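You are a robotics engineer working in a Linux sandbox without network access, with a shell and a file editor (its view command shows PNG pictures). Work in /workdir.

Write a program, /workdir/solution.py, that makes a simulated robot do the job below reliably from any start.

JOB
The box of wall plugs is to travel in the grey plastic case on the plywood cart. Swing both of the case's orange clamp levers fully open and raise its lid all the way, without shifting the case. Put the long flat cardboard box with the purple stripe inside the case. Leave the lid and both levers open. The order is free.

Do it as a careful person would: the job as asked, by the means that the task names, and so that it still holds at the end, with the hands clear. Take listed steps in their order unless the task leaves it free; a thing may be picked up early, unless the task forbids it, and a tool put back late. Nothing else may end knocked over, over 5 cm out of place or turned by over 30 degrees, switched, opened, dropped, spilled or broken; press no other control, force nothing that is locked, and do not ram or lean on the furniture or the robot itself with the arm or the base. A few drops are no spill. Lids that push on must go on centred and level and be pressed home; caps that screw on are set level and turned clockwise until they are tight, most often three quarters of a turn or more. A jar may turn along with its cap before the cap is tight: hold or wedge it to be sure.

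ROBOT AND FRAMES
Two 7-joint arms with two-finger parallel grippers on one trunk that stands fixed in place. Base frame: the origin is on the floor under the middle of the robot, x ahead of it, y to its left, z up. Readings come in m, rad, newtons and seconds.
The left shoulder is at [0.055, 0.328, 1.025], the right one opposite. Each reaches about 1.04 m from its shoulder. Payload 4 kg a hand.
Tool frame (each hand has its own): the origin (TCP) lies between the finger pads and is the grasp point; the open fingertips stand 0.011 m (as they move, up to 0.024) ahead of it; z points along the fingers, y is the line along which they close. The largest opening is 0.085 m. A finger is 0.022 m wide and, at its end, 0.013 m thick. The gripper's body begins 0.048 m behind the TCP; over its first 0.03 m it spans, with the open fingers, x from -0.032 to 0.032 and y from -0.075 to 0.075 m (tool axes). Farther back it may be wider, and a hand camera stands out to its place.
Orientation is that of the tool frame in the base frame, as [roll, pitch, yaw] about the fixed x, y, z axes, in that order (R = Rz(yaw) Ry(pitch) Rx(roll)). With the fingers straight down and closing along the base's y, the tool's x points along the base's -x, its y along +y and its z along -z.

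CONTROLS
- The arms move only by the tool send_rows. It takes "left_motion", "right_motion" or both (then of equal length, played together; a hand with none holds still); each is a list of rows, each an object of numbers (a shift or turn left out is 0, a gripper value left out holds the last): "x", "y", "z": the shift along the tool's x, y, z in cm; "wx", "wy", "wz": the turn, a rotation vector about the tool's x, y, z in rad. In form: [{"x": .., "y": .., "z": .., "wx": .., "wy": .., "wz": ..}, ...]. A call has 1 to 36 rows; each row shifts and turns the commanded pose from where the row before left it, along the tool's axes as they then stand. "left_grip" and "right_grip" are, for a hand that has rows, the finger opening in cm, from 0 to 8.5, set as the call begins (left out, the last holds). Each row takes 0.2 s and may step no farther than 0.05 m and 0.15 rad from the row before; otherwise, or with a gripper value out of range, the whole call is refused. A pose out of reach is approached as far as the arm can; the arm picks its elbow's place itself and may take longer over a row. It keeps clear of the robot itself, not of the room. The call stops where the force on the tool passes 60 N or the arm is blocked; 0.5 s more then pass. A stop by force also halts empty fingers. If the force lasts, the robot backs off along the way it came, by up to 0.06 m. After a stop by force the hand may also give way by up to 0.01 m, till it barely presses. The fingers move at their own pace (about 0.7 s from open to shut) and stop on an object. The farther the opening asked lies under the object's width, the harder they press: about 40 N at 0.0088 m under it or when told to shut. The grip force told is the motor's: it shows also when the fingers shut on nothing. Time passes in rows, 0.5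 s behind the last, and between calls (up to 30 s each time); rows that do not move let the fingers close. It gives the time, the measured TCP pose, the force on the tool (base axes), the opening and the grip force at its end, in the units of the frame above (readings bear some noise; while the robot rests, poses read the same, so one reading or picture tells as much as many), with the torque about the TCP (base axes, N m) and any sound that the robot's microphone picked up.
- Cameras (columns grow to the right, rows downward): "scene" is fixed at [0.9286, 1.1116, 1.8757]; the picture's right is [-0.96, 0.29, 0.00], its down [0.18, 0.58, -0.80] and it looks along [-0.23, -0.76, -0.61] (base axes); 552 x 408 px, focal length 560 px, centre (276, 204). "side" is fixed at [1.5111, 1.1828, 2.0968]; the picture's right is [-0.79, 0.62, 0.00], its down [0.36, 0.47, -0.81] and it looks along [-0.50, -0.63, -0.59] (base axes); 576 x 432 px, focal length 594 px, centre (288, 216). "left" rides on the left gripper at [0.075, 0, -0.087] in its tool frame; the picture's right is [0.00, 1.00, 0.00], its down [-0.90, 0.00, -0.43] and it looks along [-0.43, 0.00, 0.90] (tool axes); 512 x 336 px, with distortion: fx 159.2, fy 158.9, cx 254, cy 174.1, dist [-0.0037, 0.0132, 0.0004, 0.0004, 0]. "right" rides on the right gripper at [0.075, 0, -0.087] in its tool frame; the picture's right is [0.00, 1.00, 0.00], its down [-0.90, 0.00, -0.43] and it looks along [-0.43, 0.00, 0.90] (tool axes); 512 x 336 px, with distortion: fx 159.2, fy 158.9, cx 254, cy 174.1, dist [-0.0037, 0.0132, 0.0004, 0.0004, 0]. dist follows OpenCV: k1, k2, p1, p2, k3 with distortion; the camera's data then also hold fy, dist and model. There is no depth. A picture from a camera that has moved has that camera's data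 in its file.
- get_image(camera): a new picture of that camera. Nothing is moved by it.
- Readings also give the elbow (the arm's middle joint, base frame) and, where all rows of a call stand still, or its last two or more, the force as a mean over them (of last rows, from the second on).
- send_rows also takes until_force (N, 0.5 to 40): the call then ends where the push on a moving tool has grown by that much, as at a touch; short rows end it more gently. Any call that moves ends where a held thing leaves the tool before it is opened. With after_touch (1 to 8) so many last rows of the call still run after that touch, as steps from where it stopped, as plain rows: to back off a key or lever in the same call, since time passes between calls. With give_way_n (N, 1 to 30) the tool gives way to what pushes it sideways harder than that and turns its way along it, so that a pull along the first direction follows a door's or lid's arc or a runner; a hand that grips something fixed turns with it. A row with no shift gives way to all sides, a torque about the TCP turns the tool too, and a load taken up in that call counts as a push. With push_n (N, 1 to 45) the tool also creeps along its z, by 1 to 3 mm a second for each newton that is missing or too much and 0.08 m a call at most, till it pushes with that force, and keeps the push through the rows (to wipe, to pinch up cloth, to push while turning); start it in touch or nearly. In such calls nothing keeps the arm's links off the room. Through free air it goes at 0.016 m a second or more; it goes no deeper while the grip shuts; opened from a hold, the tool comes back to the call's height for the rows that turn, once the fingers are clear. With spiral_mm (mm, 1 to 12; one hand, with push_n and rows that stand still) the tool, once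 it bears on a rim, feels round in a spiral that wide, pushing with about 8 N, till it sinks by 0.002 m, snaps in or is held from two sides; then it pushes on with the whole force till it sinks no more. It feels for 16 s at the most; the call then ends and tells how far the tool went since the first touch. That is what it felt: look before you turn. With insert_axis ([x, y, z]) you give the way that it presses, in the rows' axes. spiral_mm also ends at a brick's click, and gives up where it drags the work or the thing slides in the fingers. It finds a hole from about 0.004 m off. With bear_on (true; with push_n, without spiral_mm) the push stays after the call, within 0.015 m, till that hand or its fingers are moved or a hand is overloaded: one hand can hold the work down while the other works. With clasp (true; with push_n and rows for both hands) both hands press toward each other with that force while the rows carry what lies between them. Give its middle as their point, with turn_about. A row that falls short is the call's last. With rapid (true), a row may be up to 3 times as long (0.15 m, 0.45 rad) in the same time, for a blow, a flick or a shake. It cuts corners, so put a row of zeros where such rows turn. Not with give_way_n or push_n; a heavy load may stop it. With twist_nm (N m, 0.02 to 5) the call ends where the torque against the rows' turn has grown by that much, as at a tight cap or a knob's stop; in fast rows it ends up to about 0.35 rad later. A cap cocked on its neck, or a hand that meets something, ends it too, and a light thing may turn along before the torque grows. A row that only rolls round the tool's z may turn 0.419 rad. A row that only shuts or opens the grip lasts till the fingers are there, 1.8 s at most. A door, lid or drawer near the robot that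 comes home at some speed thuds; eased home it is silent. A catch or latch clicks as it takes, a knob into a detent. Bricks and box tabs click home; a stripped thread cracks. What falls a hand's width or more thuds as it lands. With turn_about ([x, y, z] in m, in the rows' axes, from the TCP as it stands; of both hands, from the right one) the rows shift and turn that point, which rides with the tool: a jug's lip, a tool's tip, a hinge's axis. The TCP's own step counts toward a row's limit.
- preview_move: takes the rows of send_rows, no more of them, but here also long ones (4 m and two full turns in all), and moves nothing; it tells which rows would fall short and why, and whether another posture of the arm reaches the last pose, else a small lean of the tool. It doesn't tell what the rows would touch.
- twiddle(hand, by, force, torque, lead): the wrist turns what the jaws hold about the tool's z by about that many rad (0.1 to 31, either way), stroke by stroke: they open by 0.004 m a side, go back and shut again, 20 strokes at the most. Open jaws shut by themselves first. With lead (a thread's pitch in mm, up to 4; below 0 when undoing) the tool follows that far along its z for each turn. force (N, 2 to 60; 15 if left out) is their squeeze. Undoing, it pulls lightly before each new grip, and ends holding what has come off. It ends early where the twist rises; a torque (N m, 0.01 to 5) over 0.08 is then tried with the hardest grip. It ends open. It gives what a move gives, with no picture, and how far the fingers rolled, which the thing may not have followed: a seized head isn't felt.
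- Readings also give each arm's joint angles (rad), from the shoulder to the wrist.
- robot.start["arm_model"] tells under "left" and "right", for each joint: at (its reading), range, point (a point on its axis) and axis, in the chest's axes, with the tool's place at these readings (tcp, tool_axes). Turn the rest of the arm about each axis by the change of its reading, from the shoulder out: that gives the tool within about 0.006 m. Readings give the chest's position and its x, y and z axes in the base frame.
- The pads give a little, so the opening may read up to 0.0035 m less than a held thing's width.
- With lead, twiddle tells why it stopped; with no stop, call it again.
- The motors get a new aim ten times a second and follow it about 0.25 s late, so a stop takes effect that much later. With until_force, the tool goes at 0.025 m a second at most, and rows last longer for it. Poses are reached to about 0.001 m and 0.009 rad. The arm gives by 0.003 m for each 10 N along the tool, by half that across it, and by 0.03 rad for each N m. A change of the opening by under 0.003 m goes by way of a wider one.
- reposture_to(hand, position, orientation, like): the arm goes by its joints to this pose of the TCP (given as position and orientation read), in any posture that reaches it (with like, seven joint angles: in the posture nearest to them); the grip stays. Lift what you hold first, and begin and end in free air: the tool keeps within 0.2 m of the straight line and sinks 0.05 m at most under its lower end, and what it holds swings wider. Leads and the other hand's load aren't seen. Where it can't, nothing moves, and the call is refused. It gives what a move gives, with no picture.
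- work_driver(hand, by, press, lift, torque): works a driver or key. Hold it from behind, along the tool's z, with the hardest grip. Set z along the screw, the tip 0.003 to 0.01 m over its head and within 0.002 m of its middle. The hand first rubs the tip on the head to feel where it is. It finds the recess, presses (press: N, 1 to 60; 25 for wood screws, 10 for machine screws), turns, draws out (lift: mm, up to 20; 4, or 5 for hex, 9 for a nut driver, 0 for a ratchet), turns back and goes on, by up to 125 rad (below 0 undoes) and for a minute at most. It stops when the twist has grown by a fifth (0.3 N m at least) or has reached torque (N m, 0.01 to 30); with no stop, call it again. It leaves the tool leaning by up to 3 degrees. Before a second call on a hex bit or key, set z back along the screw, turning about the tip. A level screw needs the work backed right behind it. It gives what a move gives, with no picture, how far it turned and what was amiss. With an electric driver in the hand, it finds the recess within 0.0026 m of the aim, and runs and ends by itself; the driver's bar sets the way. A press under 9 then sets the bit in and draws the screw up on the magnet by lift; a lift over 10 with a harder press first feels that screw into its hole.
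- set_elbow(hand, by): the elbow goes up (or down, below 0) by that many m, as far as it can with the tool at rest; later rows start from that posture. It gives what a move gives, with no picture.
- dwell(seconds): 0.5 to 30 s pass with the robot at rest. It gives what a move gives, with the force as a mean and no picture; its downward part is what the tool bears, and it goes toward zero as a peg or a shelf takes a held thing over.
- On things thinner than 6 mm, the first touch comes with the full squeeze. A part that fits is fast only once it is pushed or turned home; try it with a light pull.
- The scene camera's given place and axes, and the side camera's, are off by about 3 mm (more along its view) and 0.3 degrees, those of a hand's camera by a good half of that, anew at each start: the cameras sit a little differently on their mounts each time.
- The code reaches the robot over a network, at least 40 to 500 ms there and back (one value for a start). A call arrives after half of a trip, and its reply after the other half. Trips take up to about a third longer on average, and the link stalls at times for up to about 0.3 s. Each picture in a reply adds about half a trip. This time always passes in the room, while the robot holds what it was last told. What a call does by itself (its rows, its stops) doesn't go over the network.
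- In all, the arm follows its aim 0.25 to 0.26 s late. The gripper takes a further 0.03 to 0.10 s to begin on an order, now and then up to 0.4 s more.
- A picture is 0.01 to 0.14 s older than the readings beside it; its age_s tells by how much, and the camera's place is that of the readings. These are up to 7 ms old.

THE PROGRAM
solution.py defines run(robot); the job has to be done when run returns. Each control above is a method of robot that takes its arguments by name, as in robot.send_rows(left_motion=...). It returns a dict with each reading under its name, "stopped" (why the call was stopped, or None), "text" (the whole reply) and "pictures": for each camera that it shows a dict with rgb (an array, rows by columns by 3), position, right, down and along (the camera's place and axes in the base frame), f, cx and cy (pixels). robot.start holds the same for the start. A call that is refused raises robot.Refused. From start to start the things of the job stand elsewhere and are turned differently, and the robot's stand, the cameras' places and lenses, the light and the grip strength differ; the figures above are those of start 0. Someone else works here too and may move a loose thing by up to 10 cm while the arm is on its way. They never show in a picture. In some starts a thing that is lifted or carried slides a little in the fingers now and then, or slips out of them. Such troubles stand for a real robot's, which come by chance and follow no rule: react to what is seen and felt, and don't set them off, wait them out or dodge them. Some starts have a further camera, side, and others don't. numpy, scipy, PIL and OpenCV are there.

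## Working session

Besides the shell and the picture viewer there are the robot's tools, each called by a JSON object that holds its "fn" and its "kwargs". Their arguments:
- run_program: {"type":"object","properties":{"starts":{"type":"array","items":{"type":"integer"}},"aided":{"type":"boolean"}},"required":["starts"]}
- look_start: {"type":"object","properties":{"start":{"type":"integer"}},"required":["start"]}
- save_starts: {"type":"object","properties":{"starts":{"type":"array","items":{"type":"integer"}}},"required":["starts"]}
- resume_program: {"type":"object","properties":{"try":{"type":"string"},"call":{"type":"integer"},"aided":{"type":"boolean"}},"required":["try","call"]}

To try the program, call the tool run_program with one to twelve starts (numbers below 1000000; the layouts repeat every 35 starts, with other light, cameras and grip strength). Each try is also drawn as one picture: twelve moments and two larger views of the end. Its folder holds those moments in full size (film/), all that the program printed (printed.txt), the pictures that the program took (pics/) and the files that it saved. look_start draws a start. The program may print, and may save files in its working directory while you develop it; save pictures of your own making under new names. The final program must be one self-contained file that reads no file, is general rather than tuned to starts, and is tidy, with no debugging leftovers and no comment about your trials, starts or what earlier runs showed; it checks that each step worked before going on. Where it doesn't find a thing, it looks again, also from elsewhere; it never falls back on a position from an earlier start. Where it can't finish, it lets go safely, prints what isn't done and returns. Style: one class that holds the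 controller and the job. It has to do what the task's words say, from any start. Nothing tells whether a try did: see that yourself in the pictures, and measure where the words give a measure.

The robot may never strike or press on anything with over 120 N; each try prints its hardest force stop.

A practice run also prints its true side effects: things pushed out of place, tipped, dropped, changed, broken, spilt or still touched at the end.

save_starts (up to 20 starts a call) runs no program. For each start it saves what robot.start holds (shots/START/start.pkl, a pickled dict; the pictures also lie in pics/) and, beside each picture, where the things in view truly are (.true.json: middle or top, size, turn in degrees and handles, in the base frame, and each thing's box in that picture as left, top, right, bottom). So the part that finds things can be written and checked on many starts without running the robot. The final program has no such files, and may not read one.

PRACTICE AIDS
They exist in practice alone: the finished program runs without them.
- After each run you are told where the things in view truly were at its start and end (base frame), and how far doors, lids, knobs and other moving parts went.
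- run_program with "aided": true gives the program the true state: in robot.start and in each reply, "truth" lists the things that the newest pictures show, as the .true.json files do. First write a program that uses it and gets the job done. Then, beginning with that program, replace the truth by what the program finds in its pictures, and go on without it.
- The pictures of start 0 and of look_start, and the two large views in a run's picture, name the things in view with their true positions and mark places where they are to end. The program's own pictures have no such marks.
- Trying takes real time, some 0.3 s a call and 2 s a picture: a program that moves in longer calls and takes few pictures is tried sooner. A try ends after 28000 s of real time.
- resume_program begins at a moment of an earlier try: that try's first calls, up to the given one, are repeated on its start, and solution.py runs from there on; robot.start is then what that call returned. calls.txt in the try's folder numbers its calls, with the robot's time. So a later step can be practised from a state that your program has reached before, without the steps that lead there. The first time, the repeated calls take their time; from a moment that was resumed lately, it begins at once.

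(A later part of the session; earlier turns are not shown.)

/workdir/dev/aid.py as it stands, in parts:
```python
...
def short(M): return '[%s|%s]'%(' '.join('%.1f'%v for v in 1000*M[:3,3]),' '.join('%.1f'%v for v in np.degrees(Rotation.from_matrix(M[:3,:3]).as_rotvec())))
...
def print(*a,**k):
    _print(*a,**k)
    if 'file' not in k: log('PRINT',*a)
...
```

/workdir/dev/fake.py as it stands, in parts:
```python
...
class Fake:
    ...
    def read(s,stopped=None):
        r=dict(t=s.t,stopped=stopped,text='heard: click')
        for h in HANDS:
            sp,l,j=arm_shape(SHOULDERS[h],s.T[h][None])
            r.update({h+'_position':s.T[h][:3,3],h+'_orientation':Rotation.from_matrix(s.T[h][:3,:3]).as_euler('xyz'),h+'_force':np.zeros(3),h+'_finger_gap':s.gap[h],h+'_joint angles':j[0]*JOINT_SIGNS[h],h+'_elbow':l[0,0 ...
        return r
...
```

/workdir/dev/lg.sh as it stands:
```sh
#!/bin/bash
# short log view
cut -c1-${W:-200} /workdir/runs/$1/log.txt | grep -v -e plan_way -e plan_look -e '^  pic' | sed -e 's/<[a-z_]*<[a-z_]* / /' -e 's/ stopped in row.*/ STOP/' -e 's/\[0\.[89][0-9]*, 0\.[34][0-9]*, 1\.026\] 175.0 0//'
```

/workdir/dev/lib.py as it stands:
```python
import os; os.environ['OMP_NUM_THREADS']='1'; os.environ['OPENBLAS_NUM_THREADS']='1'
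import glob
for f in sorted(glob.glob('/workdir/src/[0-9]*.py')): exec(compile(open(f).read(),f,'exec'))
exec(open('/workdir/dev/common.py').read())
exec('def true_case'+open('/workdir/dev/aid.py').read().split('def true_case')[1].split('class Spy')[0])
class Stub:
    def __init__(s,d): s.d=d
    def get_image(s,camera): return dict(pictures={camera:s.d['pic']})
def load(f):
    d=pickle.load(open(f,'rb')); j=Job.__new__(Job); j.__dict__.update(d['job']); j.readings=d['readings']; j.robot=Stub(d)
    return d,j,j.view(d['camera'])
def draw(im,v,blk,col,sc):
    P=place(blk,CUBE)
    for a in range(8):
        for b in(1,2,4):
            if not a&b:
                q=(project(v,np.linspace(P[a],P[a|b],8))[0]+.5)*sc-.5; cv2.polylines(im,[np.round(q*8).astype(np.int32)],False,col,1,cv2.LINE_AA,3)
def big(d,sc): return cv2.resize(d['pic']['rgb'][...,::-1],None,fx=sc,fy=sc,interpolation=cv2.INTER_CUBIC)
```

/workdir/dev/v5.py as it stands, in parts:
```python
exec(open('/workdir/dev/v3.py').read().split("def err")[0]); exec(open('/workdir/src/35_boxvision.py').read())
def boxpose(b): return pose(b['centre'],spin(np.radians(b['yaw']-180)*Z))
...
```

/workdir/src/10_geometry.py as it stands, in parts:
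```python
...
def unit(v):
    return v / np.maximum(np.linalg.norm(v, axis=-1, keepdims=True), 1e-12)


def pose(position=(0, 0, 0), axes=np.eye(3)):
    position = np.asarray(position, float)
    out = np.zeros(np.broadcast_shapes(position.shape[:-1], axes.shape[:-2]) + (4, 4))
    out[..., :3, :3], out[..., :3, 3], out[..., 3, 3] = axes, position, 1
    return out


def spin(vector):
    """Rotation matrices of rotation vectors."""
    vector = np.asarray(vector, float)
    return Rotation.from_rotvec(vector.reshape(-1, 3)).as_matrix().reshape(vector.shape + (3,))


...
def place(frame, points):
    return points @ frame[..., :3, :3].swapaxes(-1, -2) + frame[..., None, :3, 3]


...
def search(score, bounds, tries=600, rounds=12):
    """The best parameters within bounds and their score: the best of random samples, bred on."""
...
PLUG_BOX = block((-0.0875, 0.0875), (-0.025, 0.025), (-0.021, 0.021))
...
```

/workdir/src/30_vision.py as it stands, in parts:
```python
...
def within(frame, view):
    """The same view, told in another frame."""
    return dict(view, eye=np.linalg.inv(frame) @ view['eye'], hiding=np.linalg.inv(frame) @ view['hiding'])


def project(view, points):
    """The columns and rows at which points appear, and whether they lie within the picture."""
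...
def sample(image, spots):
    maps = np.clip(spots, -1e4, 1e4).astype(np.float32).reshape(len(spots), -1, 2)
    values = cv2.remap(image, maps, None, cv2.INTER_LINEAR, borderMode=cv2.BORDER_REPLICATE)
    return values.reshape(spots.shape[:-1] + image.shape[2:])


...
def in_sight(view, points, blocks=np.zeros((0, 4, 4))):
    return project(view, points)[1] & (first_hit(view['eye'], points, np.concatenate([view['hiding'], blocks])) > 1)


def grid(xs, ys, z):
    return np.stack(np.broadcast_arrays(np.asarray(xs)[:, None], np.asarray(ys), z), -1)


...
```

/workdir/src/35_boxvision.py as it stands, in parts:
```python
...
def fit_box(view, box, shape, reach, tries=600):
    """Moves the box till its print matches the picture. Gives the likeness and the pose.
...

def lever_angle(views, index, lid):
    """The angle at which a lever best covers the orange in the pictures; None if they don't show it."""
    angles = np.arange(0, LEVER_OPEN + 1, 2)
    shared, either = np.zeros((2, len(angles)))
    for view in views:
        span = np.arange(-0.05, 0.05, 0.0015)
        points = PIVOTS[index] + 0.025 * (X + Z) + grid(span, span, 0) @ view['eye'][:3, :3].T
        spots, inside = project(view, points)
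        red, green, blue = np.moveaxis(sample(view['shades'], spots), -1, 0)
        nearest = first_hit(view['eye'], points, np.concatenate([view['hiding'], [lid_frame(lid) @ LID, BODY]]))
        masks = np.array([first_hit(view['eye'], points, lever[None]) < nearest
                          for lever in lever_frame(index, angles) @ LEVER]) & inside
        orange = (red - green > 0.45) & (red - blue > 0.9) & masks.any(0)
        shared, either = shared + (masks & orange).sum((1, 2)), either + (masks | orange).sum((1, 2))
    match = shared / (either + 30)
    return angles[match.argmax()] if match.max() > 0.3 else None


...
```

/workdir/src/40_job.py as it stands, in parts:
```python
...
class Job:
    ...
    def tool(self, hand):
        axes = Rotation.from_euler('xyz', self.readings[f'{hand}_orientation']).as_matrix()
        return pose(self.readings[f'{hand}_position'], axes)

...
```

{"fn": "run_program", "kwargs": {"starts": [3,25,27,0,28,23], "aided": true}}

```text
start 3: the program ran to its end; ended at 208 s after 66 calls; force stops 0; side effects: plug box broken; picture: runs/019_start3/film.png
truly, at the start (base frame, m): wiring case first catch middle [0.526, -0.13, 0.959], turned to 0.0 degrees (shut 0.0, open 80.0); wiring case second catch middle [0.679, -0.283, 0.959], turned to 0.0 degrees (shut 0.0, open 80.0); wiring case lid middle [0.699, -0.109, 0.978], turned to -0.0 degrees (shut 0.0, open 105.0); wall plug box middle [0.896, 0.372, 1.026], turned 175.0 degrees; cover cap bag middle [0.559, 0.345, 0.974]; hinge pack middle [0.546, 0.338, 0.921], turned -139.0 degrees; fittings carton middle [0.59, 0.286, 0.929], turned -139.0 degrees; lid middle [0.694, 0.281, 1.08], turned -135.0 degrees; shelf pin bag middle [0.578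, 0.189, 0.901]; hand wipe tub middle [0.694, 0.281, 0.982], turned -135.0 degrees; spirit level middle [0.612, 0.619, 0.914], turned -132.0 degrees
truly, at the end (base frame, m): wiring case first catch middle [0.509, -0.146, 0.939], turned to 80.0 degrees (shut 0.0, open 80.0); wiring case second catch middle [0.662, -0.299, 0.939], turned to 80.0 degrees (shut 0.0, open 80.0); wiring case lid middle [0.819, 0.01, 1.106], turned to 105.0 degrees (shut 0.0, open 105.0); wall plug box middle [0.671, -0.053, 0.906], turned -165.0 degrees; wiring case top [0.7, -0.109, 0.885], turned -45.0 degrees; lid middle [0.694, 0.281, 1.08], turned -135.0 degrees; cover cap bag middle [0.559, 0.345, 0.974]; hand wipe tub middle [0.694, 0.281, 0.982], turned -135.0 degrees; hinge pack middle [0.546, 0.338, 0.921], turned -139.0 degrees; fittings carton middle [0.59, 0.286, 0.929], turned -139.0 degrees
truly, parts that move: wiring case first catch turns from 0 (shut) to 80 (open) degrees: 0 at the start, 0 to 80 on the way, 80 at the end; wiring case second catch turns from 0 (shut) to 80 (open) degrees: 0 at the start, 0 to 80 on the way, 80 at the end; wiring case lid turns from 0 (shut) to 105 (open) degrees: -0 at the start, -0 to 105 on the way, 105 at the end; sander switch slides from 0 (shut) to 14 (open) mm: 0 at the start, 0 to 0 on the way, 0 at the end
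done True 105.0 [80.0, 80.0]

start 25: the program crashed; ended at 464 s after 144 calls; force stops 0; side effects: plug box was dropped, not set down; picture: runs/019_start25/film.png
truly, at the start (base frame, m): wiring case first catch middle [0.817, -0.297, 0.959], turned to 0.0 degrees (shut 0.0, open 80.0); wiring case second catch middle [0.968, -0.142, 0.959], turned to 0.0 degrees (shut 0.0, open 80.0); wiring case lid middle [0.794, -0.124, 0.978], turned to -0.0 degrees (shut 0.0, open 105.0); wall plug box middle [0.896, 0.372, 1.026], turned 175.0 degrees; cover cap bag middle [0.559, 0.345, 0.974]; hinge pack middle [0.546, 0.338, 0.921], turned -139.0 degrees; fittings carton middle [0.59, 0.286, 0.929], turned -139.0 degrees; lid middle [0.694, 0.281, 1.08], turned -135.0 degrees; shelf pin bag middle [0.578, 0.189, 0.901]; hand wipe tub middle [0.694, 0.281, 0.982], turned -135.0 degrees; spirit level middle [0.612, 0.619, 0.914], turned -132.0 degrees; wall plug middle [0.707, 0.509, 0.885], turned -85.0 degrees
truly, at the end (base frame, m): wiring case first catch middle [0.834, -0.313, 0.939], turned to 80.0 degrees (shut 0.0, open 80.0); wiring case second catch middle [0.985, -0.158, 0.939], turned to 79.9 degrees (shut 0.0, open 80.0); wiring case lid middle [0.673, -0.006, 1.106], turned to 105.0 degrees (shut 0.0, open 105.0); wall plug box middle [0.511, 0.233, 0.983], turned 143.0 degrees; wiring case top [0.793, -0.123, 0.885], turned 46.0 degrees; cover cap bag middle [0.561, 0.346, 0.974]; hinge pack middle [0.546, 0.338, 0.921], turned -139.0 degrees; fittings carton middle [0.59, 0.286, 0.929], turned -139.0 degrees; shelf pin bag middle [0.578, 0.189, 0.901]; lid middle [0.694, 0.281, 1.08], turned -135.0 degrees; hand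 wipe tub middle [0.694, 0.281, 0.982], turned -135.0 degrees; spirit level middle [0.612, 0.619, 0.914], turned -132.0 degrees; wall plug middle [0.707, 0.509, 0.885], turned -85.0 degrees; cart front first drawer middle [0.713, 0.274, 0.722], slid to 0.0 (shut 0.0, open 0.4); wall plug middle [0.84, 0.362, 0.887], turned 83.0 degrees; plastic cup middle [0.824, 0.52, 0.914], turned -135.0 degrees
truly, parts that move: wiring case first catch turns from 0 (shut) to 80 (open) degrees: 0 at the start, 0 to 80 on the way, 80 at the end; wiring case second catch turns from 0 (shut) to 80 (open) degrees: 0 at the start, 0 to 79.9 on the way, 79.9 at the end; wiring case lid turns from 0 (shut) to 105 (open) degrees: -0 at the start, -0 to 105 on the way, 105 at the end; sander switch slides from 0 (shut) to 14 (open) mm: 0 at the start, 0 to 0 on the way, 0 at the end; sander battery release key turns from 0 (shut) to 12 (open) degrees: -0 at the start, -0 to -0 on the way, -0 at the end; drill driver chuck turns from 0 (shut) to 360 (open) degrees: -0 at the start, -0 to -0 on the way, -0 at the end; cart front first drawer slides from 0 (shut) to 400 (open) mm: 0 at the start, 0 to 0 on the way, 0 at the end
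Trying again: the fingers met something on their way to the box.
Trying again: the box has slid in the fingers.
Trying again: the fingers met something on their way to the box.
Trying again: the box has slid in the fingers.
Trying again: the box slipped out of the fingers.
Trying again: the left hand was stopped: stopped in row 4 (left hand): the held thing left the tool; the commanded pose is now the measured one.
Trying again: the right hand was stopped: it fell short.
Trying again: the box is no longer where it was.
Trying again: there is no clear way for the right hand.
Trying again: there is no clear way for the right hand.
Traceback (most recent call last):
  File "solution.py", line 1360, in run
    spied(robot)[1].run()
    ~~~~~~~~~~~~~~~~~~~^^
  File "solution.py", line 1275, in run
    self.rest(hand)
    ~~~~~~~~~^^^^^^
  File "solution.py", line 940, in rest
    self.move(hand, self.way(hand, goal))
                    ~~~~~~~~^^^^^^^^^^^^
  File "solution.py", line 923, in way
    raise RuntimeError(f'there is no clear way for the {hand} hand')
RuntimeError: there is no clear way for the right hand

start 27: the program ran to its end; ended at 227 s after 67 calls; force stops 0; side effects: plug box broken; picture: runs/019_start27/film.png
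truly, at the start (base frame, m): wiring case first catch middle [0.951, -0.208, 0.959], turned to 0.0 degrees (shut 0.0, open 80.0); wiring case second catch middle [0.808, -0.046, 0.959], turned to 0.0 degrees (shut 0.0, open 80.0); wiring case lid middle [0.777, -0.217, 0.978], turned to -0.0 degrees (shut 0.0, open 105.0); wall plug box middle [0.896, 0.372, 1.026], turned 175.0 degrees; cover cap bag middle [0.559, 0.345, 0.974]; hinge pack middle [0.546, 0.338, 0.921], turned -139.0 degrees; fittings carton middle [0.59, 0.286, 0.929], turned -139.0 degrees; lid middle [0.694, 0.281, 1.08], turned -135.0 degrees; shelf pin bag middle [0.578, 0.189, 0.901]; hand wipe tub middle [0.694, 0.281, 0.982], turned -135.0 degrees; wiring case middle [0.776, -0.218, 0.922], turned 131.0 degrees; spirit level middle [0.612, 0.619, 0.914], turned -132.0 degrees; wall plug middle [0.707, 0.509, 0.885], turned -85.0 degrees
truly, at the end (base frame, m): wiring case first catch middle [0.967, -0.194, 0.939], turned to 80.0 degrees (shut 0.0, open 80.0); wiring case second catch middle [0.825, -0.031, 0.939], turned to 80.0 degrees (shut 0.0, open 80.0); wiring case lid middle [0.648, -0.329, 1.106], turned to 105.0 degrees (shut 0.0, open 105.0); wall plug box middle [0.756, -0.283, 0.906], turned 131.0 degrees; wiring case top [0.775, -0.219, 0.885], turned 131.0 degrees; lid middle [0.694, 0.281, 1.08], turned -135.0 degrees; cover cap bag middle [0.559, 0.345, 0.974]; hinge pack middle [0.546, 0.338, 0.921], turned -139.0 degrees; hand wipe tub middle [0.694, 0.281, 0.982], turned -135.0 degrees; fittings carton middle [0.59, 0.286, 0.929], turned -139.0 degrees
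truly, parts that move: wiring case first catch turns from 0 (shut) to 80 (open) degrees: 0 at the start, 0 to 80 on the way, 80 at the end; wiring case second catch turns from 0 (shut) to 80 (open) degrees: 0 at the start, 0 to 80 on the way, 80 at the end; wiring case lid turns from 0 (shut) to 105 (open) degrees: -0 at the start, -0 to 105 on the way, 105 at the end; sander switch slides from 0 (shut) to 14 (open) mm: 0 at the start, 0 to 0 on the way, 0 at the end; sander battery release key turns from 0 (shut) to 12 (open) degrees: -0 at the start, -0 to -0 on the way, -0 at the end; drill driver chuck turns from 0 (shut) to 360 (open) degrees: -0 at the start, -0 to -0 on the way, -0 at the end
done True 105.0 [80.0, 80.0]

start 0: the program ran to its end; ended at 217 s after 69 calls; force stops 0; side effects: plug box broken; picture: runs/019_start0/film.png
truly, at the start (base frame, m): wiring case first catch middle [0.773, 0.098, 0.959], turned to 0.0 degrees (shut 0.0, open 80.0); wiring case second catch middle [0.623, -0.057, 0.959], turned to 0.0 degrees (shut 0.0, open 80.0); wiring case lid middle [0.796, -0.075, 0.978], turned to -0.0 degrees (shut 0.0, open 105.0); wall plug box middle [0.896, 0.372, 1.026], turned 175.0 degrees; cover cap bag middle [0.559, 0.345, 0.974]; hinge pack middle [0.546, 0.338, 0.921], turned -139.0 degrees; fittings carton middle [0.59, 0.286, 0.929], turned -139.0 degrees; lid middle [0.694, 0.281, 1.08], turned -135.0 degrees; shelf pin bag middle [0.578, 0.189, 0.901]; hand wipe tub middle [0.694, 0.281, 0.982], turned -135.0 degrees; spirit level middle [0.612, 0.619, 0.914], turned -132.0 degrees; wall plug middle [0.707, 0.509, 0.885], turned -85.0 degrees
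truly, at the end (base frame, m): wiring case first catch middle [0.756, 0.114, 0.939], turned to 79.9 degrees (shut 0.0, open 80.0); wiring case second catch middle [0.606, -0.041, 0.939], turned to 80.0 degrees (shut 0.0, open 80.0); wiring case lid middle [0.918, -0.192, 1.106], turned to 105.0 degrees (shut 0.0, open 105.0); wall plug box middle [0.869, -0.011, 0.906], turned 157.0 degrees; wiring case top [0.797, -0.076, 0.885], turned -134.0 degrees; lid middle [0.694, 0.281, 1.08], turned -135.0 degrees; cover cap bag middle [0.559, 0.345, 0.974]; hand wipe tub middle [0.694, 0.281, 0.982], turned -135.0 degrees; hinge pack middle [0.546, 0.338, 0.921], turned -139.0 degrees; fittings carton middle [0.59, 0.286, 0.929], turned -139.0 degrees
truly, parts that move: wiring case first catch turns from 0 (shut) to 80 (open) degrees: 0 at the start, 0 to 79.9 on the way, 79.9 at the end; wiring case second catch turns from 0 (shut) to 80 (open) degrees: 0 at the start, 0 to 80 on the way, 80 at the end; wiring case lid turns from 0 (shut) to 105 (open) degrees: -0 at the start, -0 to 105 on the way, 105 at the end; sander switch slides from 0 (shut) to 14 (open) mm: 0 at the start, 0 to 0 on the way, 0 at the end; cart front first drawer slides from 0 (shut) to 400 (open) mm: 0 at the start, 0 to 0 on the way, 0 at the end; sander battery release key turns from 0 (shut) to 12 (open) degrees: -0 at the start, -0 to -0 on the way, -0 at the end
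done True 105.0 [80.0, 80.0]

start 28: the program ran to its end; ended at 618 s after 226 calls; force stops 0; side effects: plug box on the floor; plug box broken; picture: runs/019_start28/film.png
truly, at the start (base frame, m): wiring case first catch middle [0.799, -0.302, 0.959], turned to 0.0 degrees (shut 0.0, open 80.0); wiring case second catch middle [0.961, -0.16, 0.959], turned to 0.0 degrees (shut 0.0, open 80.0); wiring case lid middle [0.79, -0.128, 0.978], turned to -0.0 degrees (shut 0.0, open 105.0); wall plug box middle [0.896, 0.372, 1.026], turned 175.0 degrees; cover cap bag middle [0.559, 0.345, 0.974]; hinge pack middle [0.546, 0.338, 0.921], turned -139.0 degrees; fittings carton middle [0.59, 0.286, 0.929], turned -139.0 degrees; lid middle [0.694, 0.281, 1.08], turned -135.0 degrees; shelf pin bag middle [0.578, 0.189, 0.901]; hand wipe tub middle [0.694, 0.281, 0.982], turned -135.0 degrees; spirit level middle [0.612, 0.619, 0.914], turned -132.0 degrees; wall plug middle [0.707, 0.509, 0.885], turned -85.0 degrees
truly, at the end (base frame, m): wiring case first catch middle [0.815, -0.32, 0.939], turned to 80.0 degrees (shut 0.0, open 80.0); wiring case second catch middle [0.977, -0.177, 0.939], turned to 79.9 degrees (shut 0.0, open 80.0); wiring case lid middle [0.678, -0.001, 1.106], turned to 105.0 degrees (shut 0.0, open 105.0); wall plug box middle [0.464, -0.478, 0.02], turned 114.0 degrees; wiring case top [0.789, -0.127, 0.885], turned 41.0 degrees; lid middle [0.694, 0.281, 1.08], turned -135.0 degrees; cover cap bag middle [0.559, 0.345, 0.974]; hand wipe tub middle [0.694, 0.281, 0.982], turned -135.0 degrees; hinge pack middle [0.546, 0.338, 0.921], turned -139.0 degrees; fittings carton middle [0.59, 0.286, 0.929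], turned -139.0 degrees
truly, parts that move: wiring case first catch turns from 0 (shut) to 80 (open) degrees: 0 at the start, 0 to 80 on the way, 80 at the end; wiring case second catch turns from 0 (shut) to 80 (open) degrees: 0 at the start, 0 to 79.9 on the way, 79.9 at the end; wiring case lid turns from 0 (shut) to 105 (open) degrees: -0 at the start, -0 to 105 on the way, 105 at the end; sander switch slides from 0 (shut) to 14 (open) mm: 0 at the start, 0 to 0 on the way, 0 at the end; sander battery release key turns from 0 (shut) to 12 (open) degrees: -0 at the start, -0 to -0 on the way, -0 at the end; drill driver chuck turns from 0 (shut) to 360 (open) degrees: -0 at the start, -0 to -0 on the way, -0 at the end
Trying again: the fingers did not take the box.
Trying again: the box slipped out of the fingers.
Trying again: the left hand was stopped: stopped in row 5 (left hand): the held thing left the tool; the commanded pose is now the measured one.
Trying again: the right hand was stopped: it fell short.
Trying again: the box is no longer where it was.
Trying again: the right hand was stopped: it fell short.
Trying again: the box is not to be seen.
Trying again: the box is not to be seen.
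Trying again: the box is not to be seen.
Trying again: the box is not to be seen.
done False 105.0 [80.0, 80.0]

start 23: the program ran to its end; ended at 693 s after 281 calls; force stops 0; side effects: plug box on the floor; plug box broken; plug box was dropped, not set down; picture: runs/019_start23/film.png
truly, at the start (base frame, m): wiring case first catch middle [0.687, -0.264, 0.959], turned to 0.0 degrees (shut 0.0, open 80.0); wiring case second catch middle [0.843, -0.414, 0.959], turned to 0.0 degrees (shut 0.0, open 80.0); wiring case lid middle [0.86, -0.24, 0.978], turned to -0.0 degrees (shut 0.0, open 105.0); wall plug box middle [0.931, 0.407, 1.026], turned 175.0 degrees; cover cap bag middle [0.595, 0.38, 0.974]; hinge pack middle [0.581, 0.373, 0.921], turned -139.0 degrees; fittings carton middle [0.626, 0.322, 0.929], turned -139.0 degrees; shelf pin bag middle [0.613, 0.224, 0.901]; lid middle [0.73, 0.317, 1.08], turned -135.0 degrees; hand wipe tub middle [0.73, 0.317, 0.982], turned -135.0 degrees; wiring case middle [0.861, -0.24, 0.922], turned -44.0 degrees
truly, at the end (base frame, m): wiring case first catch middle [0.671, -0.281, 0.939], turned to 80.0 degrees (shut 0.0, open 80.0); wiring case second catch middle [0.826, -0.431, 0.939], turned to 79.9 degrees (shut 0.0, open 80.0); wiring case lid middle [0.977, -0.118, 1.106], turned to 105.0 degrees (shut 0.0, open 105.0); wall plug box middle [0.324, -0.107, 0.02], turned -25.0 degrees; wiring case top [0.861, -0.24, 0.885], turned -44.0 degrees; lid middle [0.73, 0.317, 1.08], turned -135.0 degrees; cover cap bag middle [0.595, 0.38, 0.974]; hinge pack middle [0.581, 0.373, 0.921], turned -139.0 degrees; hand wipe tub middle [0.73, 0.317, 0.982], turned -135.0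 degrees; fittings carton middle [0.626, 0.322, 0.929], turned -139.0 degrees
truly, parts that move: wiring case first catch turns from 0 (shut) to 80 (open) degrees: 0 at the start, 0 to 80 on the way, 80 at the end; wiring case second catch turns from 0 (shut) to 80 (open) degrees: 0 at the start, 0 to 79.9 on the way, 79.9 at the end; wiring case lid turns from 0 (shut) to 105 (open) degrees: -0 at the start, -0 to 105 on the way, 105 at the end; sander switch slides from 0 (shut) to 14 (open) mm: 0 at the start, 0 to 0 on the way, 0 at the end; sander battery release key turns from 0 (shut) to 12 (open) degrees: -0 at the start, -0 to -0 on the way, -0 at the end
Trying again: the box slipped out of the fingers.
Trying again: the left hand was stopped: stopped in row 6 (left hand): the held thing left the tool; the commanded pose is now the measured one.
Trying again: the box is no longer where it was.
Trying again: the box is not to be seen.
Trying again: the box is not to be seen.
Trying again: the box is not to be seen.
Trying again: the box is not to be seen.
Trying again: the box is not to be seen.
Trying again: the box is not to be seen.
Trying again: the box is not to be seen.
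done False 105.0 [80.0, 80.0]
```

```bash
cd /workdir && for s in 3 27 0; do echo == $s; W=260 dev/lg.sh 019_start$s | grep -A9 close_on -m0; W=260 dev/lg.sh 019_start$s | sed -n '/plan_offer/,$p' | grep -v '>' | sed -e 's/\[[78][0-9.]*, [78][0-9.]*, 105.0\] C\[[^]]*\]//' -e 's/el[0-9]* sp[0-9]*//'| sed -n 2,7p; done; for s in 25 28 23; do echo == $s; W=260 dev/lg.sh 019_start$s | sed -n '/plan_offer/,$p' | sed -e 's/\[[78][0-9.]*, [78][0-9.]*, 105.0\] C\[[^]]*\]//' -e 's/el[0-9]* sp[0-9]*//' | grep -v -e plan_ -e fit_edges | head -24; done
```

```text
== 3
171.6 l pick_up 21 [-463 -219  158] F [1.1 0.9 0.1] g85   
172.8 l grip 1 [-463 -219  159] F [ 0.1 -1.6  0.3] g46   
175.7 l pick_up 10 [-440 -246  248] F [-0.   0.3 -1. ] g45   [0.86, 0.374, 1.115] 175.0 0 inhand [ 1  0 -3] heard: crack
186.2 l go 26 [ 14 -78 146] F [ 0.4 -0.3 -0.3] g45   [0.657, -0.057, 1.013] -165.0 0 inhand [ 1  0 -2]
192.8 l set_down 32 [  1 -70  39] F [-0.9 -0.5  0.8] g45   [0.672, -0.054, 0.906] -165.0 0 inhand [ 1  0 -3] STOP
193.8 l grip 1 [  0 -71  39] F [-0.   0.4  0. ] g67   [0.671, -0.053, 0.906] -165.0 0
== 27
184.0 l pick_up 21 [476 369 156] F [-0.3  0.1  0.3] g85  [80.0, 80.0, 103.6] C[1.8 -0.3 0.1] 
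185.6 l grip 1 [476 369 157] F [ 0.3 -0.5  0.6] g46  [80.0, 80.0, 103.6] C[1.8 -0.3 0.1]  heard: crack
189.2 l pick_up 10 [452 393 246] F [ 0.7 -0.5 -1.2] g45  [80.0, 80.0, 103.6] C[1.8 -0.3 0.1] [0.862, 0.374, 1.115] 175.0 0 inhand [-5  0 -1]
200.4 l go 29 [-53   4 150] F [-1.2  0.4  1.4] g45  [80.0, 80.0, 103.6] C[1.8 -0.3 0.1] [0.738, -0.256, 1.019] 131.0 1 inhand [-4  0 -1]
208.7 l set_down 34 [-54 -31  37] F [-1.   0.9 -0.1] g45  [80.0, 80.0, 103.6] C[1.8 -0.3 0.1] [0.76, -0.283, 0.906] 131.0 0 inhand [-4  0 -1] STOP
210.2 l grip 1 [-53 -30  35] F [ 2.3  0.1 -1.1] g66   [0.758, -0.282, 0.906] 131.0 0
== 0
160.0 l go 3 [590  -1 370] F [-0.5  0.8 -0.7] g85 -29  
169.2 l reposture 0 [472 -70 452] F [ 1.1  0.6 -0.7] g85   
174.7 l go 20 [ 281 -363  242] F [ 0.4 -0.3 -0.1] g85   
180.2 l pick_up 21 [ 249 -386  154] F [-0.3  0.   0.4] g85   
182.1 l grip 1 [ 249 -386  155] F [ 0.1 -0.9  0.2] g45    heard: crack
184.7 l pick_up 10 [ 276 -364  245] F [ 0.5  0.1 -0.6] g45   [0.862, 0.376, 1.115] 175.0 0 inhand [-3  0  1]
== 25
144.3 r rest 28 [ -57 -353  451] F [-0.  -0.1  0.3] g0   
145.6 l go 3 [-620   35  369] F [-0.1  0.1  0.3] g85 -29  
152.9 l reposture 0 [-489   86  457] F [-0.1  0.4  0.4] g85   
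159.2 l go 20 [-336  377  249] F [1.  0.7 0.5] g85   
    > fit_box 0.96 [-1.7 -4.2 -7.6|0.0 0.0 -0.9] 0.6s
164.8 l pick_up 22 [-310  396  152] F [-2.   0.7 -0.2] g85   
166.4 l grip 1 [-310  396  155] F [-0.4 -0.8  2.8] g49   
169.8 l pick_up 10 [-335  375  240] F [-0.6 -1.3 -0.6] g49   [0.866, 0.374, 1.111] 175.0 0 inhand [ 3 -1  1]
181.3 l go 27 [-324 -176  306] F [-0.3  0.   0.1] g46   [0.428, -0.072, 1.172] 76.0 8 inhand [4 0 1]
186.5 r go 18 [-257 -303  372] F [-0.6 -0.6  0. ] g85   [0.428, -0.072, 1.172] 76.0 8 inhand [4 0 1]
    > fit_box 0.90 [-7.7 -1.2 -23.0|-0.0 9.3 0.5] 0.6s
193.0 r hand_over 26 [-272 -257  272] F [ 0.8 -0.1  0.1] g85   [0.43, -0.07, 1.17] 76.0 8 inhand [ 8  2 26] STOP
195.2 r hand_over 8 [-254 -303  333] F [-0.6  0.1 -0.7] g85   [0.43, -0.07, 1.169] 76.0 8 inhand [ 8  1 25]
PRINT Trying again: the fingers met something on their way to the box.
203.5 r rest 18 [ -58 -353  452] F [-0.9 -0.4 -0.3] g85   [0.43, -0.07, 1.169] 76.0 8 inhand [ 8  1 25]
210.9 l go 22 [-284 -252  316] F [ 0.2 -0.2 -1.1] g45   [0.434, -0.154, 1.198] 107.0 30 inhand [ 7  1 25]
218.4 r go 30 [-186 -329  388] F [-0.8 -0.2 -0.4] g85   [0.434, -0.153, 1.198] 107.0 30 inhand [ 7  1 25]
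    > fit_box 0.88 [-5.9 1.3 -10.5|0.0 -9.0 0.1] 0.4s
PRINT Trying again: the box has slid in the fingers.
229.4 r rest 30 [ -59 -353  452] F [-0.1  0.8  1.5] g85   [0.435, -0.153, 1.198] 107.0 30 inhand [18  0 33]
235.6 l go 19 [-313 -185  366] F [ 0.3 -0.3 -0.6] g45   [0.425, -0.079, 1.219] 62.0 37 inhand [19  0 33]
241.0 r go 19 [-297 -318  358] F [-0.5  0.1  0.5] g85   [0.425, -0.079, 1.218] 63.0 37 inhand [19 -1 33]
    > fit_box 0.91 [7.4 -1.0 10.2|-0.0 7.4 -0.5] 0.5s
247.0 r hand_over 23 [-277 -256  310] F [-0.6  0.8  0.1] g85   [0.428, -0.076, 1.216] 63.0 37 inhand [ 8  1 24] STOP
== 28
153.8 r rest 28 [ -30 -350  451] F [-0.1  0.1  0.1] g0   
155.3 l go 3 [-622   -7  370] F [-0.3 -0.   0. ] g85 -29  
162.7 l reposture 0 [-493   52  457] F [-0.7 -0.9  0.2] g85   
168.6 l go 20 [-362  353  248] F [-0.   0.1 -1.2] g85   
    > fit_box 0.97 [-0.8 1.8 -3.0|0.0 0.0 -0.2] 0.6s
174.3 l pick_up 21 [-338  378  155] F [-0.   0.1  0. ] g85   
175.6 l grip 1 [-338  377  156] F [-0.   0.1  1.5] g49   [0.897, 0.371, 1.026] 176.0 0
178.5 l pick_up 10 [-363  355  245] F [-0.1 -0.  -0.8] g48   [0.864, 0.375, 1.115] 176.0 0 inhand [-1  0  0]
190.1 l go 27 [ -27 -100  382] F [-0.3 -0.  -0.9] g47   [0.703, -0.221, 1.255] 89.0 38 inhand [-2  0 -5]
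195.7 r go 18 [  30 -226  457] F [-0.6  0.5  1. ] g85   [0.703, -0.221, 1.255] 89.0 38 inhand [-3  0 -5]
    > fit_box 0.94 [2.8 5.2 -21.8|0.0 -3.7 0.3] 0.6s
201.7 r hand_over 22 [  57 -159  379] F [0.2 0.4 0.5] g85   [0.703, -0.221, 1.255] 89.0 38 inhand [-4 -5 17]
203.7 r grip 1 [  57 -159  379] F [-1.2 -2.3 -0.6] g43   [0.706, -0.22, 1.256] 90.0 38 inhand [-4 -5 16] heard: crack
205.0 r grip 1 [  57 -159  379] F [-0.1  0.1  0.7] g85   [0.704, -0.222, 1.254] 89.0 38 inhand [-4 -5 16]
PRINT Trying again: the fingers did not take the box.
223.3 r rest 25 [ -31 -349  450] F [ 0.5 -0.5  0. ] g85   [0.704, -0.222, 1.254] 89.0 38 inhand [-4 -5 15]
233.0 l go 20 [-139 -275  340] F [-0.1 -0.   0. ] g43   [0.512, -0.248, 1.218] 109.0 29 inhand [-5 -5 16]
241.0 r go 31 [ -42 -345  429] F [-0.1  0.2  0.2] g85   [0.512, -0.249, 1.218] 109.0 29 inhand [-4 -6 16]
    > fit_box 0.93 [-15.7 0.7 -15.4|0.0 0.9 0.3] 0.5s
247.2 r hand_over 24 [ -47 -293  332] F [0.1 0.4 0. ] g85   [0.513, -0.249, 1.218] 109.0 29 inhand [11 -6 31]
248.5 r grip 1 [ -47 -294  332] F [-0.  -2.5  1.5] g58   [0.515, -0.248, 1.219] 110.0 29 inhand [12 -6 31]
PRINT Trying again: the box slipped out of the fingers.
250.9 l rest 26 [-187 -281  394] F [-1.7  0.7  2.4] g37   [0.501, -0.228, 1.229] 118.0 26 STOP
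PRINT Trying again: the left hand was stopped: STOP
== 23
186.7 r rest 29 [ 316 -188  450] F [0.1 0.3 0. ] g0   
187.8 l go 3 [ -77 -753  370] F [-0.6 -0.1 -0.4] g85 -28  
197.3 l reposture 0 [-116 -611  459] F [ 0.3 -0.1  0. ] g85   
202.7 l go 20 [-466 -462  246] F [-0.1  0.7  1. ] g85   
    > fit_box 0.96 [-0.6 -3.6 1.6|0.0 0.0 -0.3] 0.6s
208.2 l pick_up 21 [-484 -434  157] F [-1.  -0.4  0.2] g85   
210.1 l grip 1 [-484 -434  158] F [ 0.1 -1.1  2.1] g46   [0.932, 0.406, 1.026] 176.0 0 heard: crack
212.8 l pick_up 10 [-462 -461  246] F [ 0.4  0.6 -0.2] g46   [0.897, 0.409, 1.115] 176.0 0 inhand [-1  1 -1]
223.3 l go 27 [  18 -133  297] F [-0.4  0.3  0.4] g45   [0.768, -0.206, 1.167] 100.0 38 inhand [-1  0 -2]
231.1 r go 31 [142 -47 357] F [-0.1 -0.3 -0.6] g85   [0.768, -0.205, 1.165] 100.0 38 inhand [-1  0 -2]
    > fit_box 0.94 [0.2 1.2 -10.6|0.0 6.7 -0.4] 0.5s
237.0 r hand_over 23 [ 70 -44 281] F [ 0.4  0.8 -0.4] g85   [0.768, -0.205, 1.166] 100.0 38 inhand [-3 -1  9]
238.9 r grip 1 [ 70 -43 281] F [2.3 0.5 0.1] g45   [0.769, -0.205, 1.164] 100.0 37 inhand [-1 -2  8]
PRINT Trying again: the box slipped out of the fingers.
241.2 l rest 23 [   6 -247  414] F [-2.1 -1.   1.7] g36   [0.748, -0.181, 1.19] 109.0 42 STOP
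PRINT Trying again: the left hand was stopped: STOP
247.4 l rest 21 [-167 -654  452] F [0.5 0.1 0.5] g36   [0.748, -0.182, 1.191] 109.0 42
254.7 r rest 30 [ 315 -189  451] F [ 1.  -0.  -1.1] g40   [0.581, -0.338, 1.385] -2.0 31
    > spot_case 0.37 2.5s
    > lid_angle 105 0.2s
    > spot_box 0.80 [590.4 -243.6 1173.6|-0.0 -0.0 -167.9] flat 3.9s
267.8 r go 22 [ 205 -288  343] F [ 0.6 -0.8 -0.5] g40   [0.575, -0.246, 1.252] -43.0 16
    > spot_box 0.79 [640.2 -79.8 868.5|0.0 0.0 144.6] flat 5.6s
    > spot_box 0.92 [442.8 -182.9 1054.0|0.0 0.0 132.8] flat 2.8s
```

```bash
cd /workdir && for s in 25 28 23; do grep -B0 'pic.*hand_over' runs/019_start$s/log.txt | grep right | head -1; done
cat > dev/v9.py <<'E'
exec(open('/workdir/dev/lib.py').read())
ims=[]
for f in sys.argv[1:]:
    d,j,v=load(f'runs/{f}.pkl'); box=j.aim['left']@np.linalg.inv(j.grasp); im=big(d,2.6)
    draw(im,v,box@PLUG_BOX,(255,0,0),2.6)
    q,seen=fit_box(v,box,PLUG_BOX,[0.03, 0.008, 0.015, 0.005, 3, 15]); draw(im,v,seen@PLUG_BOX,(0,0,255),2.6); print(q,short(np.linalg.inv(box)@seen),'true centre',np.round(1000*(np.linalg.inv(box)@np.r_[d['truth']['wall plug box']['centre'],1])[:3]))
    ims.append(im[:700,400:930])
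cv2.imwrite('/tmp/m.png',np.hstack(ims))
E
python dev/v9.py $(for s in 25 28 23; do n=$(grep 'pic.*right hand_over' runs/019_start$s/log.txt | head -1 | awk '{print $2}'); echo 019_start$s/p${n}_right; done)
python - <<'E'
import pickle,glob
for f in sorted(glob.glob('/workdir/runs/01[89]*/p*.pkl')):
    d=pickle.load(open(f,'rb')); h=d['job']['holder']
    if h and d['camera']==h or '018' in f and h: print(f[14:],d['who'][:12],round(d['readings'][h+'_finger_gap']*1000,1),d['readings'][h+'_grasp_force'])
E
```

```text
  pic 16 right hand_over<stow_box<_run_code
  pic 16 right hand_over<stow_box<_run_code
  pic 15 right hand_over<stow_box<_run_code
0.9007653594017029 [-7.7 -1.2 -23.0|0.0 8.6 0.6] true centre [ 5. -1.  2.]
0.952286720275879 [-3.9 5.2 -13.6|-0.0 8.7 0.2] true centre [-1.  2. -3.]
0.9366379976272583 [0.2 1.2 -10.6|0.0 6.8 -0.4] true centre [-2. -0. -3.]
018_start22/p14_right.pkl hand_over<st 49.4 30.2
018_start22/p15_right.pkl hand_over<st 49.2 29.4
019_start0/p13_left.pkl close_on_box 44.6 30.5
019_start0/p14_left.pkl go<set_down< 44.6 30.9
019_start23/p13_left.pkl close_on_box 45.9 29.0
019_start23/p14_left.pkl go<hand_over 45.1 30.7
019_start25/p14_left.pkl close_on_box 49.3 34.1
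019_start25/p15_left.pkl go<hand_over 46.0 34.9
019_start25/p17_left.pkl go<hand_over 44.9 36.3
019_start25/p19_left.pkl go<hand_over 44.6 35.7
019_start25/p21_left.pkl go<hand_over 44.1 34.0
019_start25/p23_left.pkl go<hand_over 43.6 33.0
019_start27/p13_left.pkl close_on_box 46.5 30.9
019_start27/p14_left.pkl go<set_down< 44.6 33.8
019_start28/p14_left.pkl close_on_box 48.8 36.5
019_start28/p15_left.pkl go<hand_over 47.4 39.1
019_start28/p17_left.pkl go<hand_over 43.0 22.0
019_start3/p11_left.pkl close_on_box 45.9 34.5
019_start3/p12_left.pkl go<set_down< 44.8 27.9
```

View /tmp/m.png

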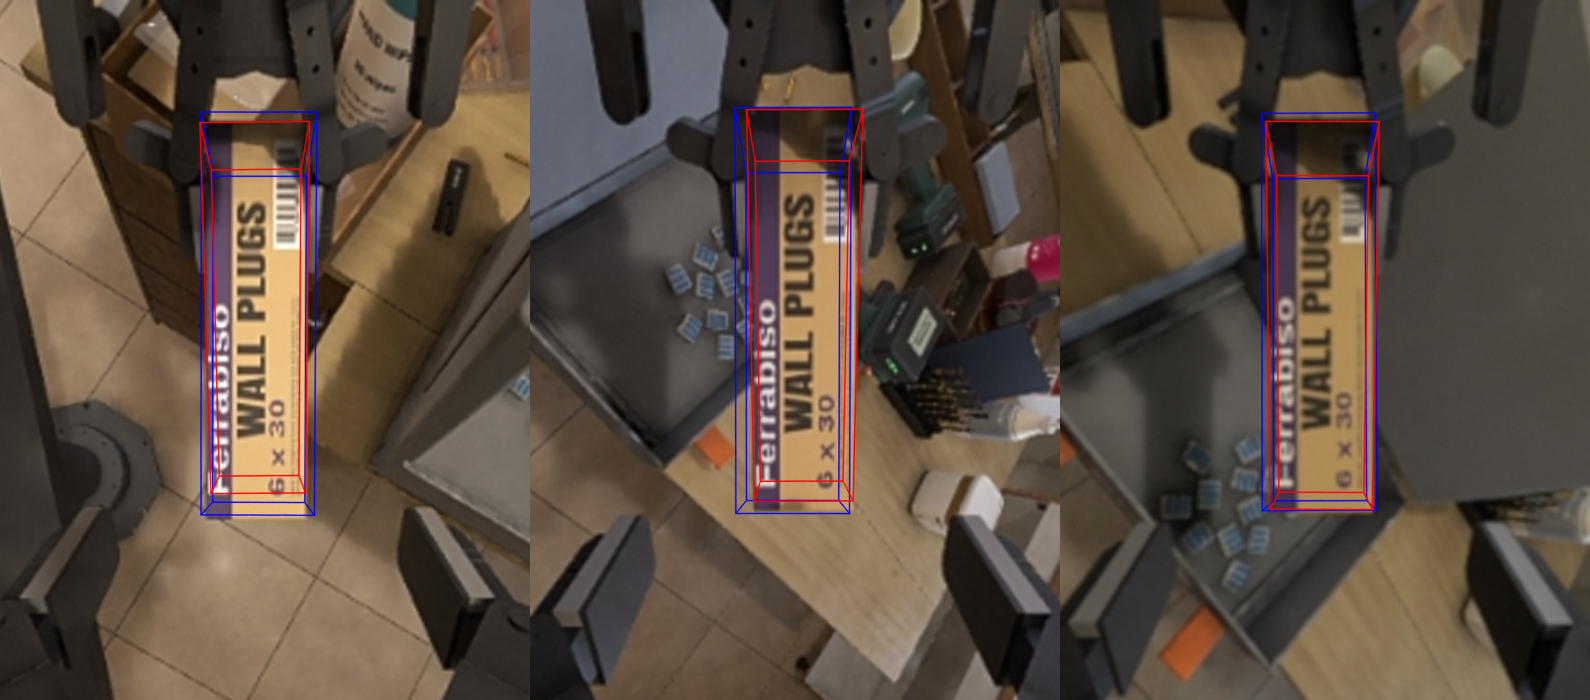

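```bash
cd /workdir && python - <<'E'
s=open('src/35_boxvision.py').read()
a=s.index('def lever_angle')
s=s[:a]+'''def slide_between(before, now, shape):
    """How a held box has slid between the pads, from two views of that hand's camera in the frame the box had at first.

    Gives the likeness of its print in the two views, and the motion.
    """
    points = place(shape, grid(np.linspace(-0.97, 0.97, 60), np.linspace(-0.9, 0.9, 18), 1).reshape(-1, 3))
    points = points[in_sight(before, points)]
    motion = pose()
    for share, blur in ((1, 4), (0.3, 2), (0.08, 1)):
        first, second = (cv2.GaussianBlur(grey, (0, 0), blur) - cv2.GaussianBlur(grey, (0, 0), 3 * blur)
                         for grey in (before['shades'].mean(-1), now['shades'].mean(-1)))
        known = unit(np.tanh(5 * sample(first, project(before, points[None])[0])[0]))

        def lay_out(choice):
            return motion @ pose(choice[..., :1] * X + choice[..., 1:2] * Z, spin(np.radians(choice[..., 2:]) * Y))

        def likeness(choice):
            return unit(np.tanh(5 * sample(second, project(now, place(lay_out(choice), points))[0]))) @ known

        choice, value = search(likeness, np.outer([0.035, 0.035, 30], [-share, share]), int(200 + 2000 * share))
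        motion = lay_out(choice)
    return value, motion


'''+s[a:]
open('src/35_boxvision.py','w').write(s)
E
cat > dev/v11.py <<'E'
exec(open('/workdir/dev/lib.py').read())
ims=[]
for run in sys.argv[1:]:
    ref=None
    for f in sorted(glob.glob(f'runs/{run}/p*.pkl')):
        d=pickle.load(open(f,'rb')); h=d['job']['holder']
        if not h or d['camera']!=h: continue
        d,j,v=load(f)
        if d['who'].startswith('close_on'): G=j.grasp; ref=within(j.tool(h)@np.linalg.inv(G),v); c0=np.linalg.inv(j.tool(h)@np.linalg.inv(G))@np.r_[d['truth']['wall plug box']['centre'],1]; continue
        B=j.tool(h)@np.linalg.inv(G); t=time.time(); q,M=slide_between(ref,within(B,v),j.shape)
        print(f[5:],'%.2f'%q,short(M),'true',np.round(1000*(np.linalg.inv(B)@np.r_[d['truth']['wall plug box']['centre'],1]-c0)[:3]),'%.1fs'%(time.time()-t))
        im=big(d,1.8); draw(im,v,B@j.shape,(255,0,0),1.8); draw(im,v,B@M@j.shape,(0,0,255),1.8); ims.append(im[100:,280:640])
ims=ims[:10]
while len(ims)%5: ims.append(0*ims[0])
cv2.imwrite('/tmp/m.png',np.vstack([np.hstack(ims[k:k+5]) for k in range(0,len(ims),5)]))
E
python dev/v11.py 019_start{3,27,0,23,28,25}
```

```text
019_start3/p12_left.pkl 0.89 [0.5 0.0 -1.1|0.0 0.4 0.0] true [ 0. -0. -1.] 0.7s
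019_start27/p14_left.pkl 0.83 [-0.5 0.0 -4.9|0.0 -0.6 0.0] true [ 0.  1. -3.] 0.6s
019_start0/p14_left.pkl 0.93 [-0.2 0.0 0.2|0.0 0.2 0.0] true [0. 1. 0.] 0.6s
019_start23/p14_left.pkl 0.87 [-0.2 0.0 0.2|0.0 0.3 0.0] true [ 0.  0. -0.] 0.8s
019_start28/p15_left.pkl 0.72 [-2.4 0.0 -3.4|0.0 3.6 0.0] true [-1. -0. -5.] 0.8s
019_start28/p17_left.pkl 0.70 [-0.7 0.0 -6.5|0.0 1.3 0.0] true [-2. -0. -6.] 0.9s
019_start25/p15_left.pkl 0.60 [1.9 0.0 -0.4|0.0 -0.2 0.0] true [ 1. -0. -1.] 0.9s
019_start25/p17_left.pkl 0.67 [1.8 0.0 -1.4|0.0 -1.7 0.0] true [ 0. -1. -1.] 0.8s
019_start25/p19_left.pkl 0.51 [4.1 0.0 -3.8|0.0 -3.0 0.0] true [ 0. -0. -0.] 0.9s
019_start25/p21_left.pkl 0.67 [2.2 0.0 -1.4|0.0 -2.2 0.0] true [ 1.  1. -1.] 0.8s
019_start25/p23_left.pkl 0.54 [2.3 0.0 -1.0|0.0 -1.8 0.0] true [ 1.  0. -1.] 0.8s
```

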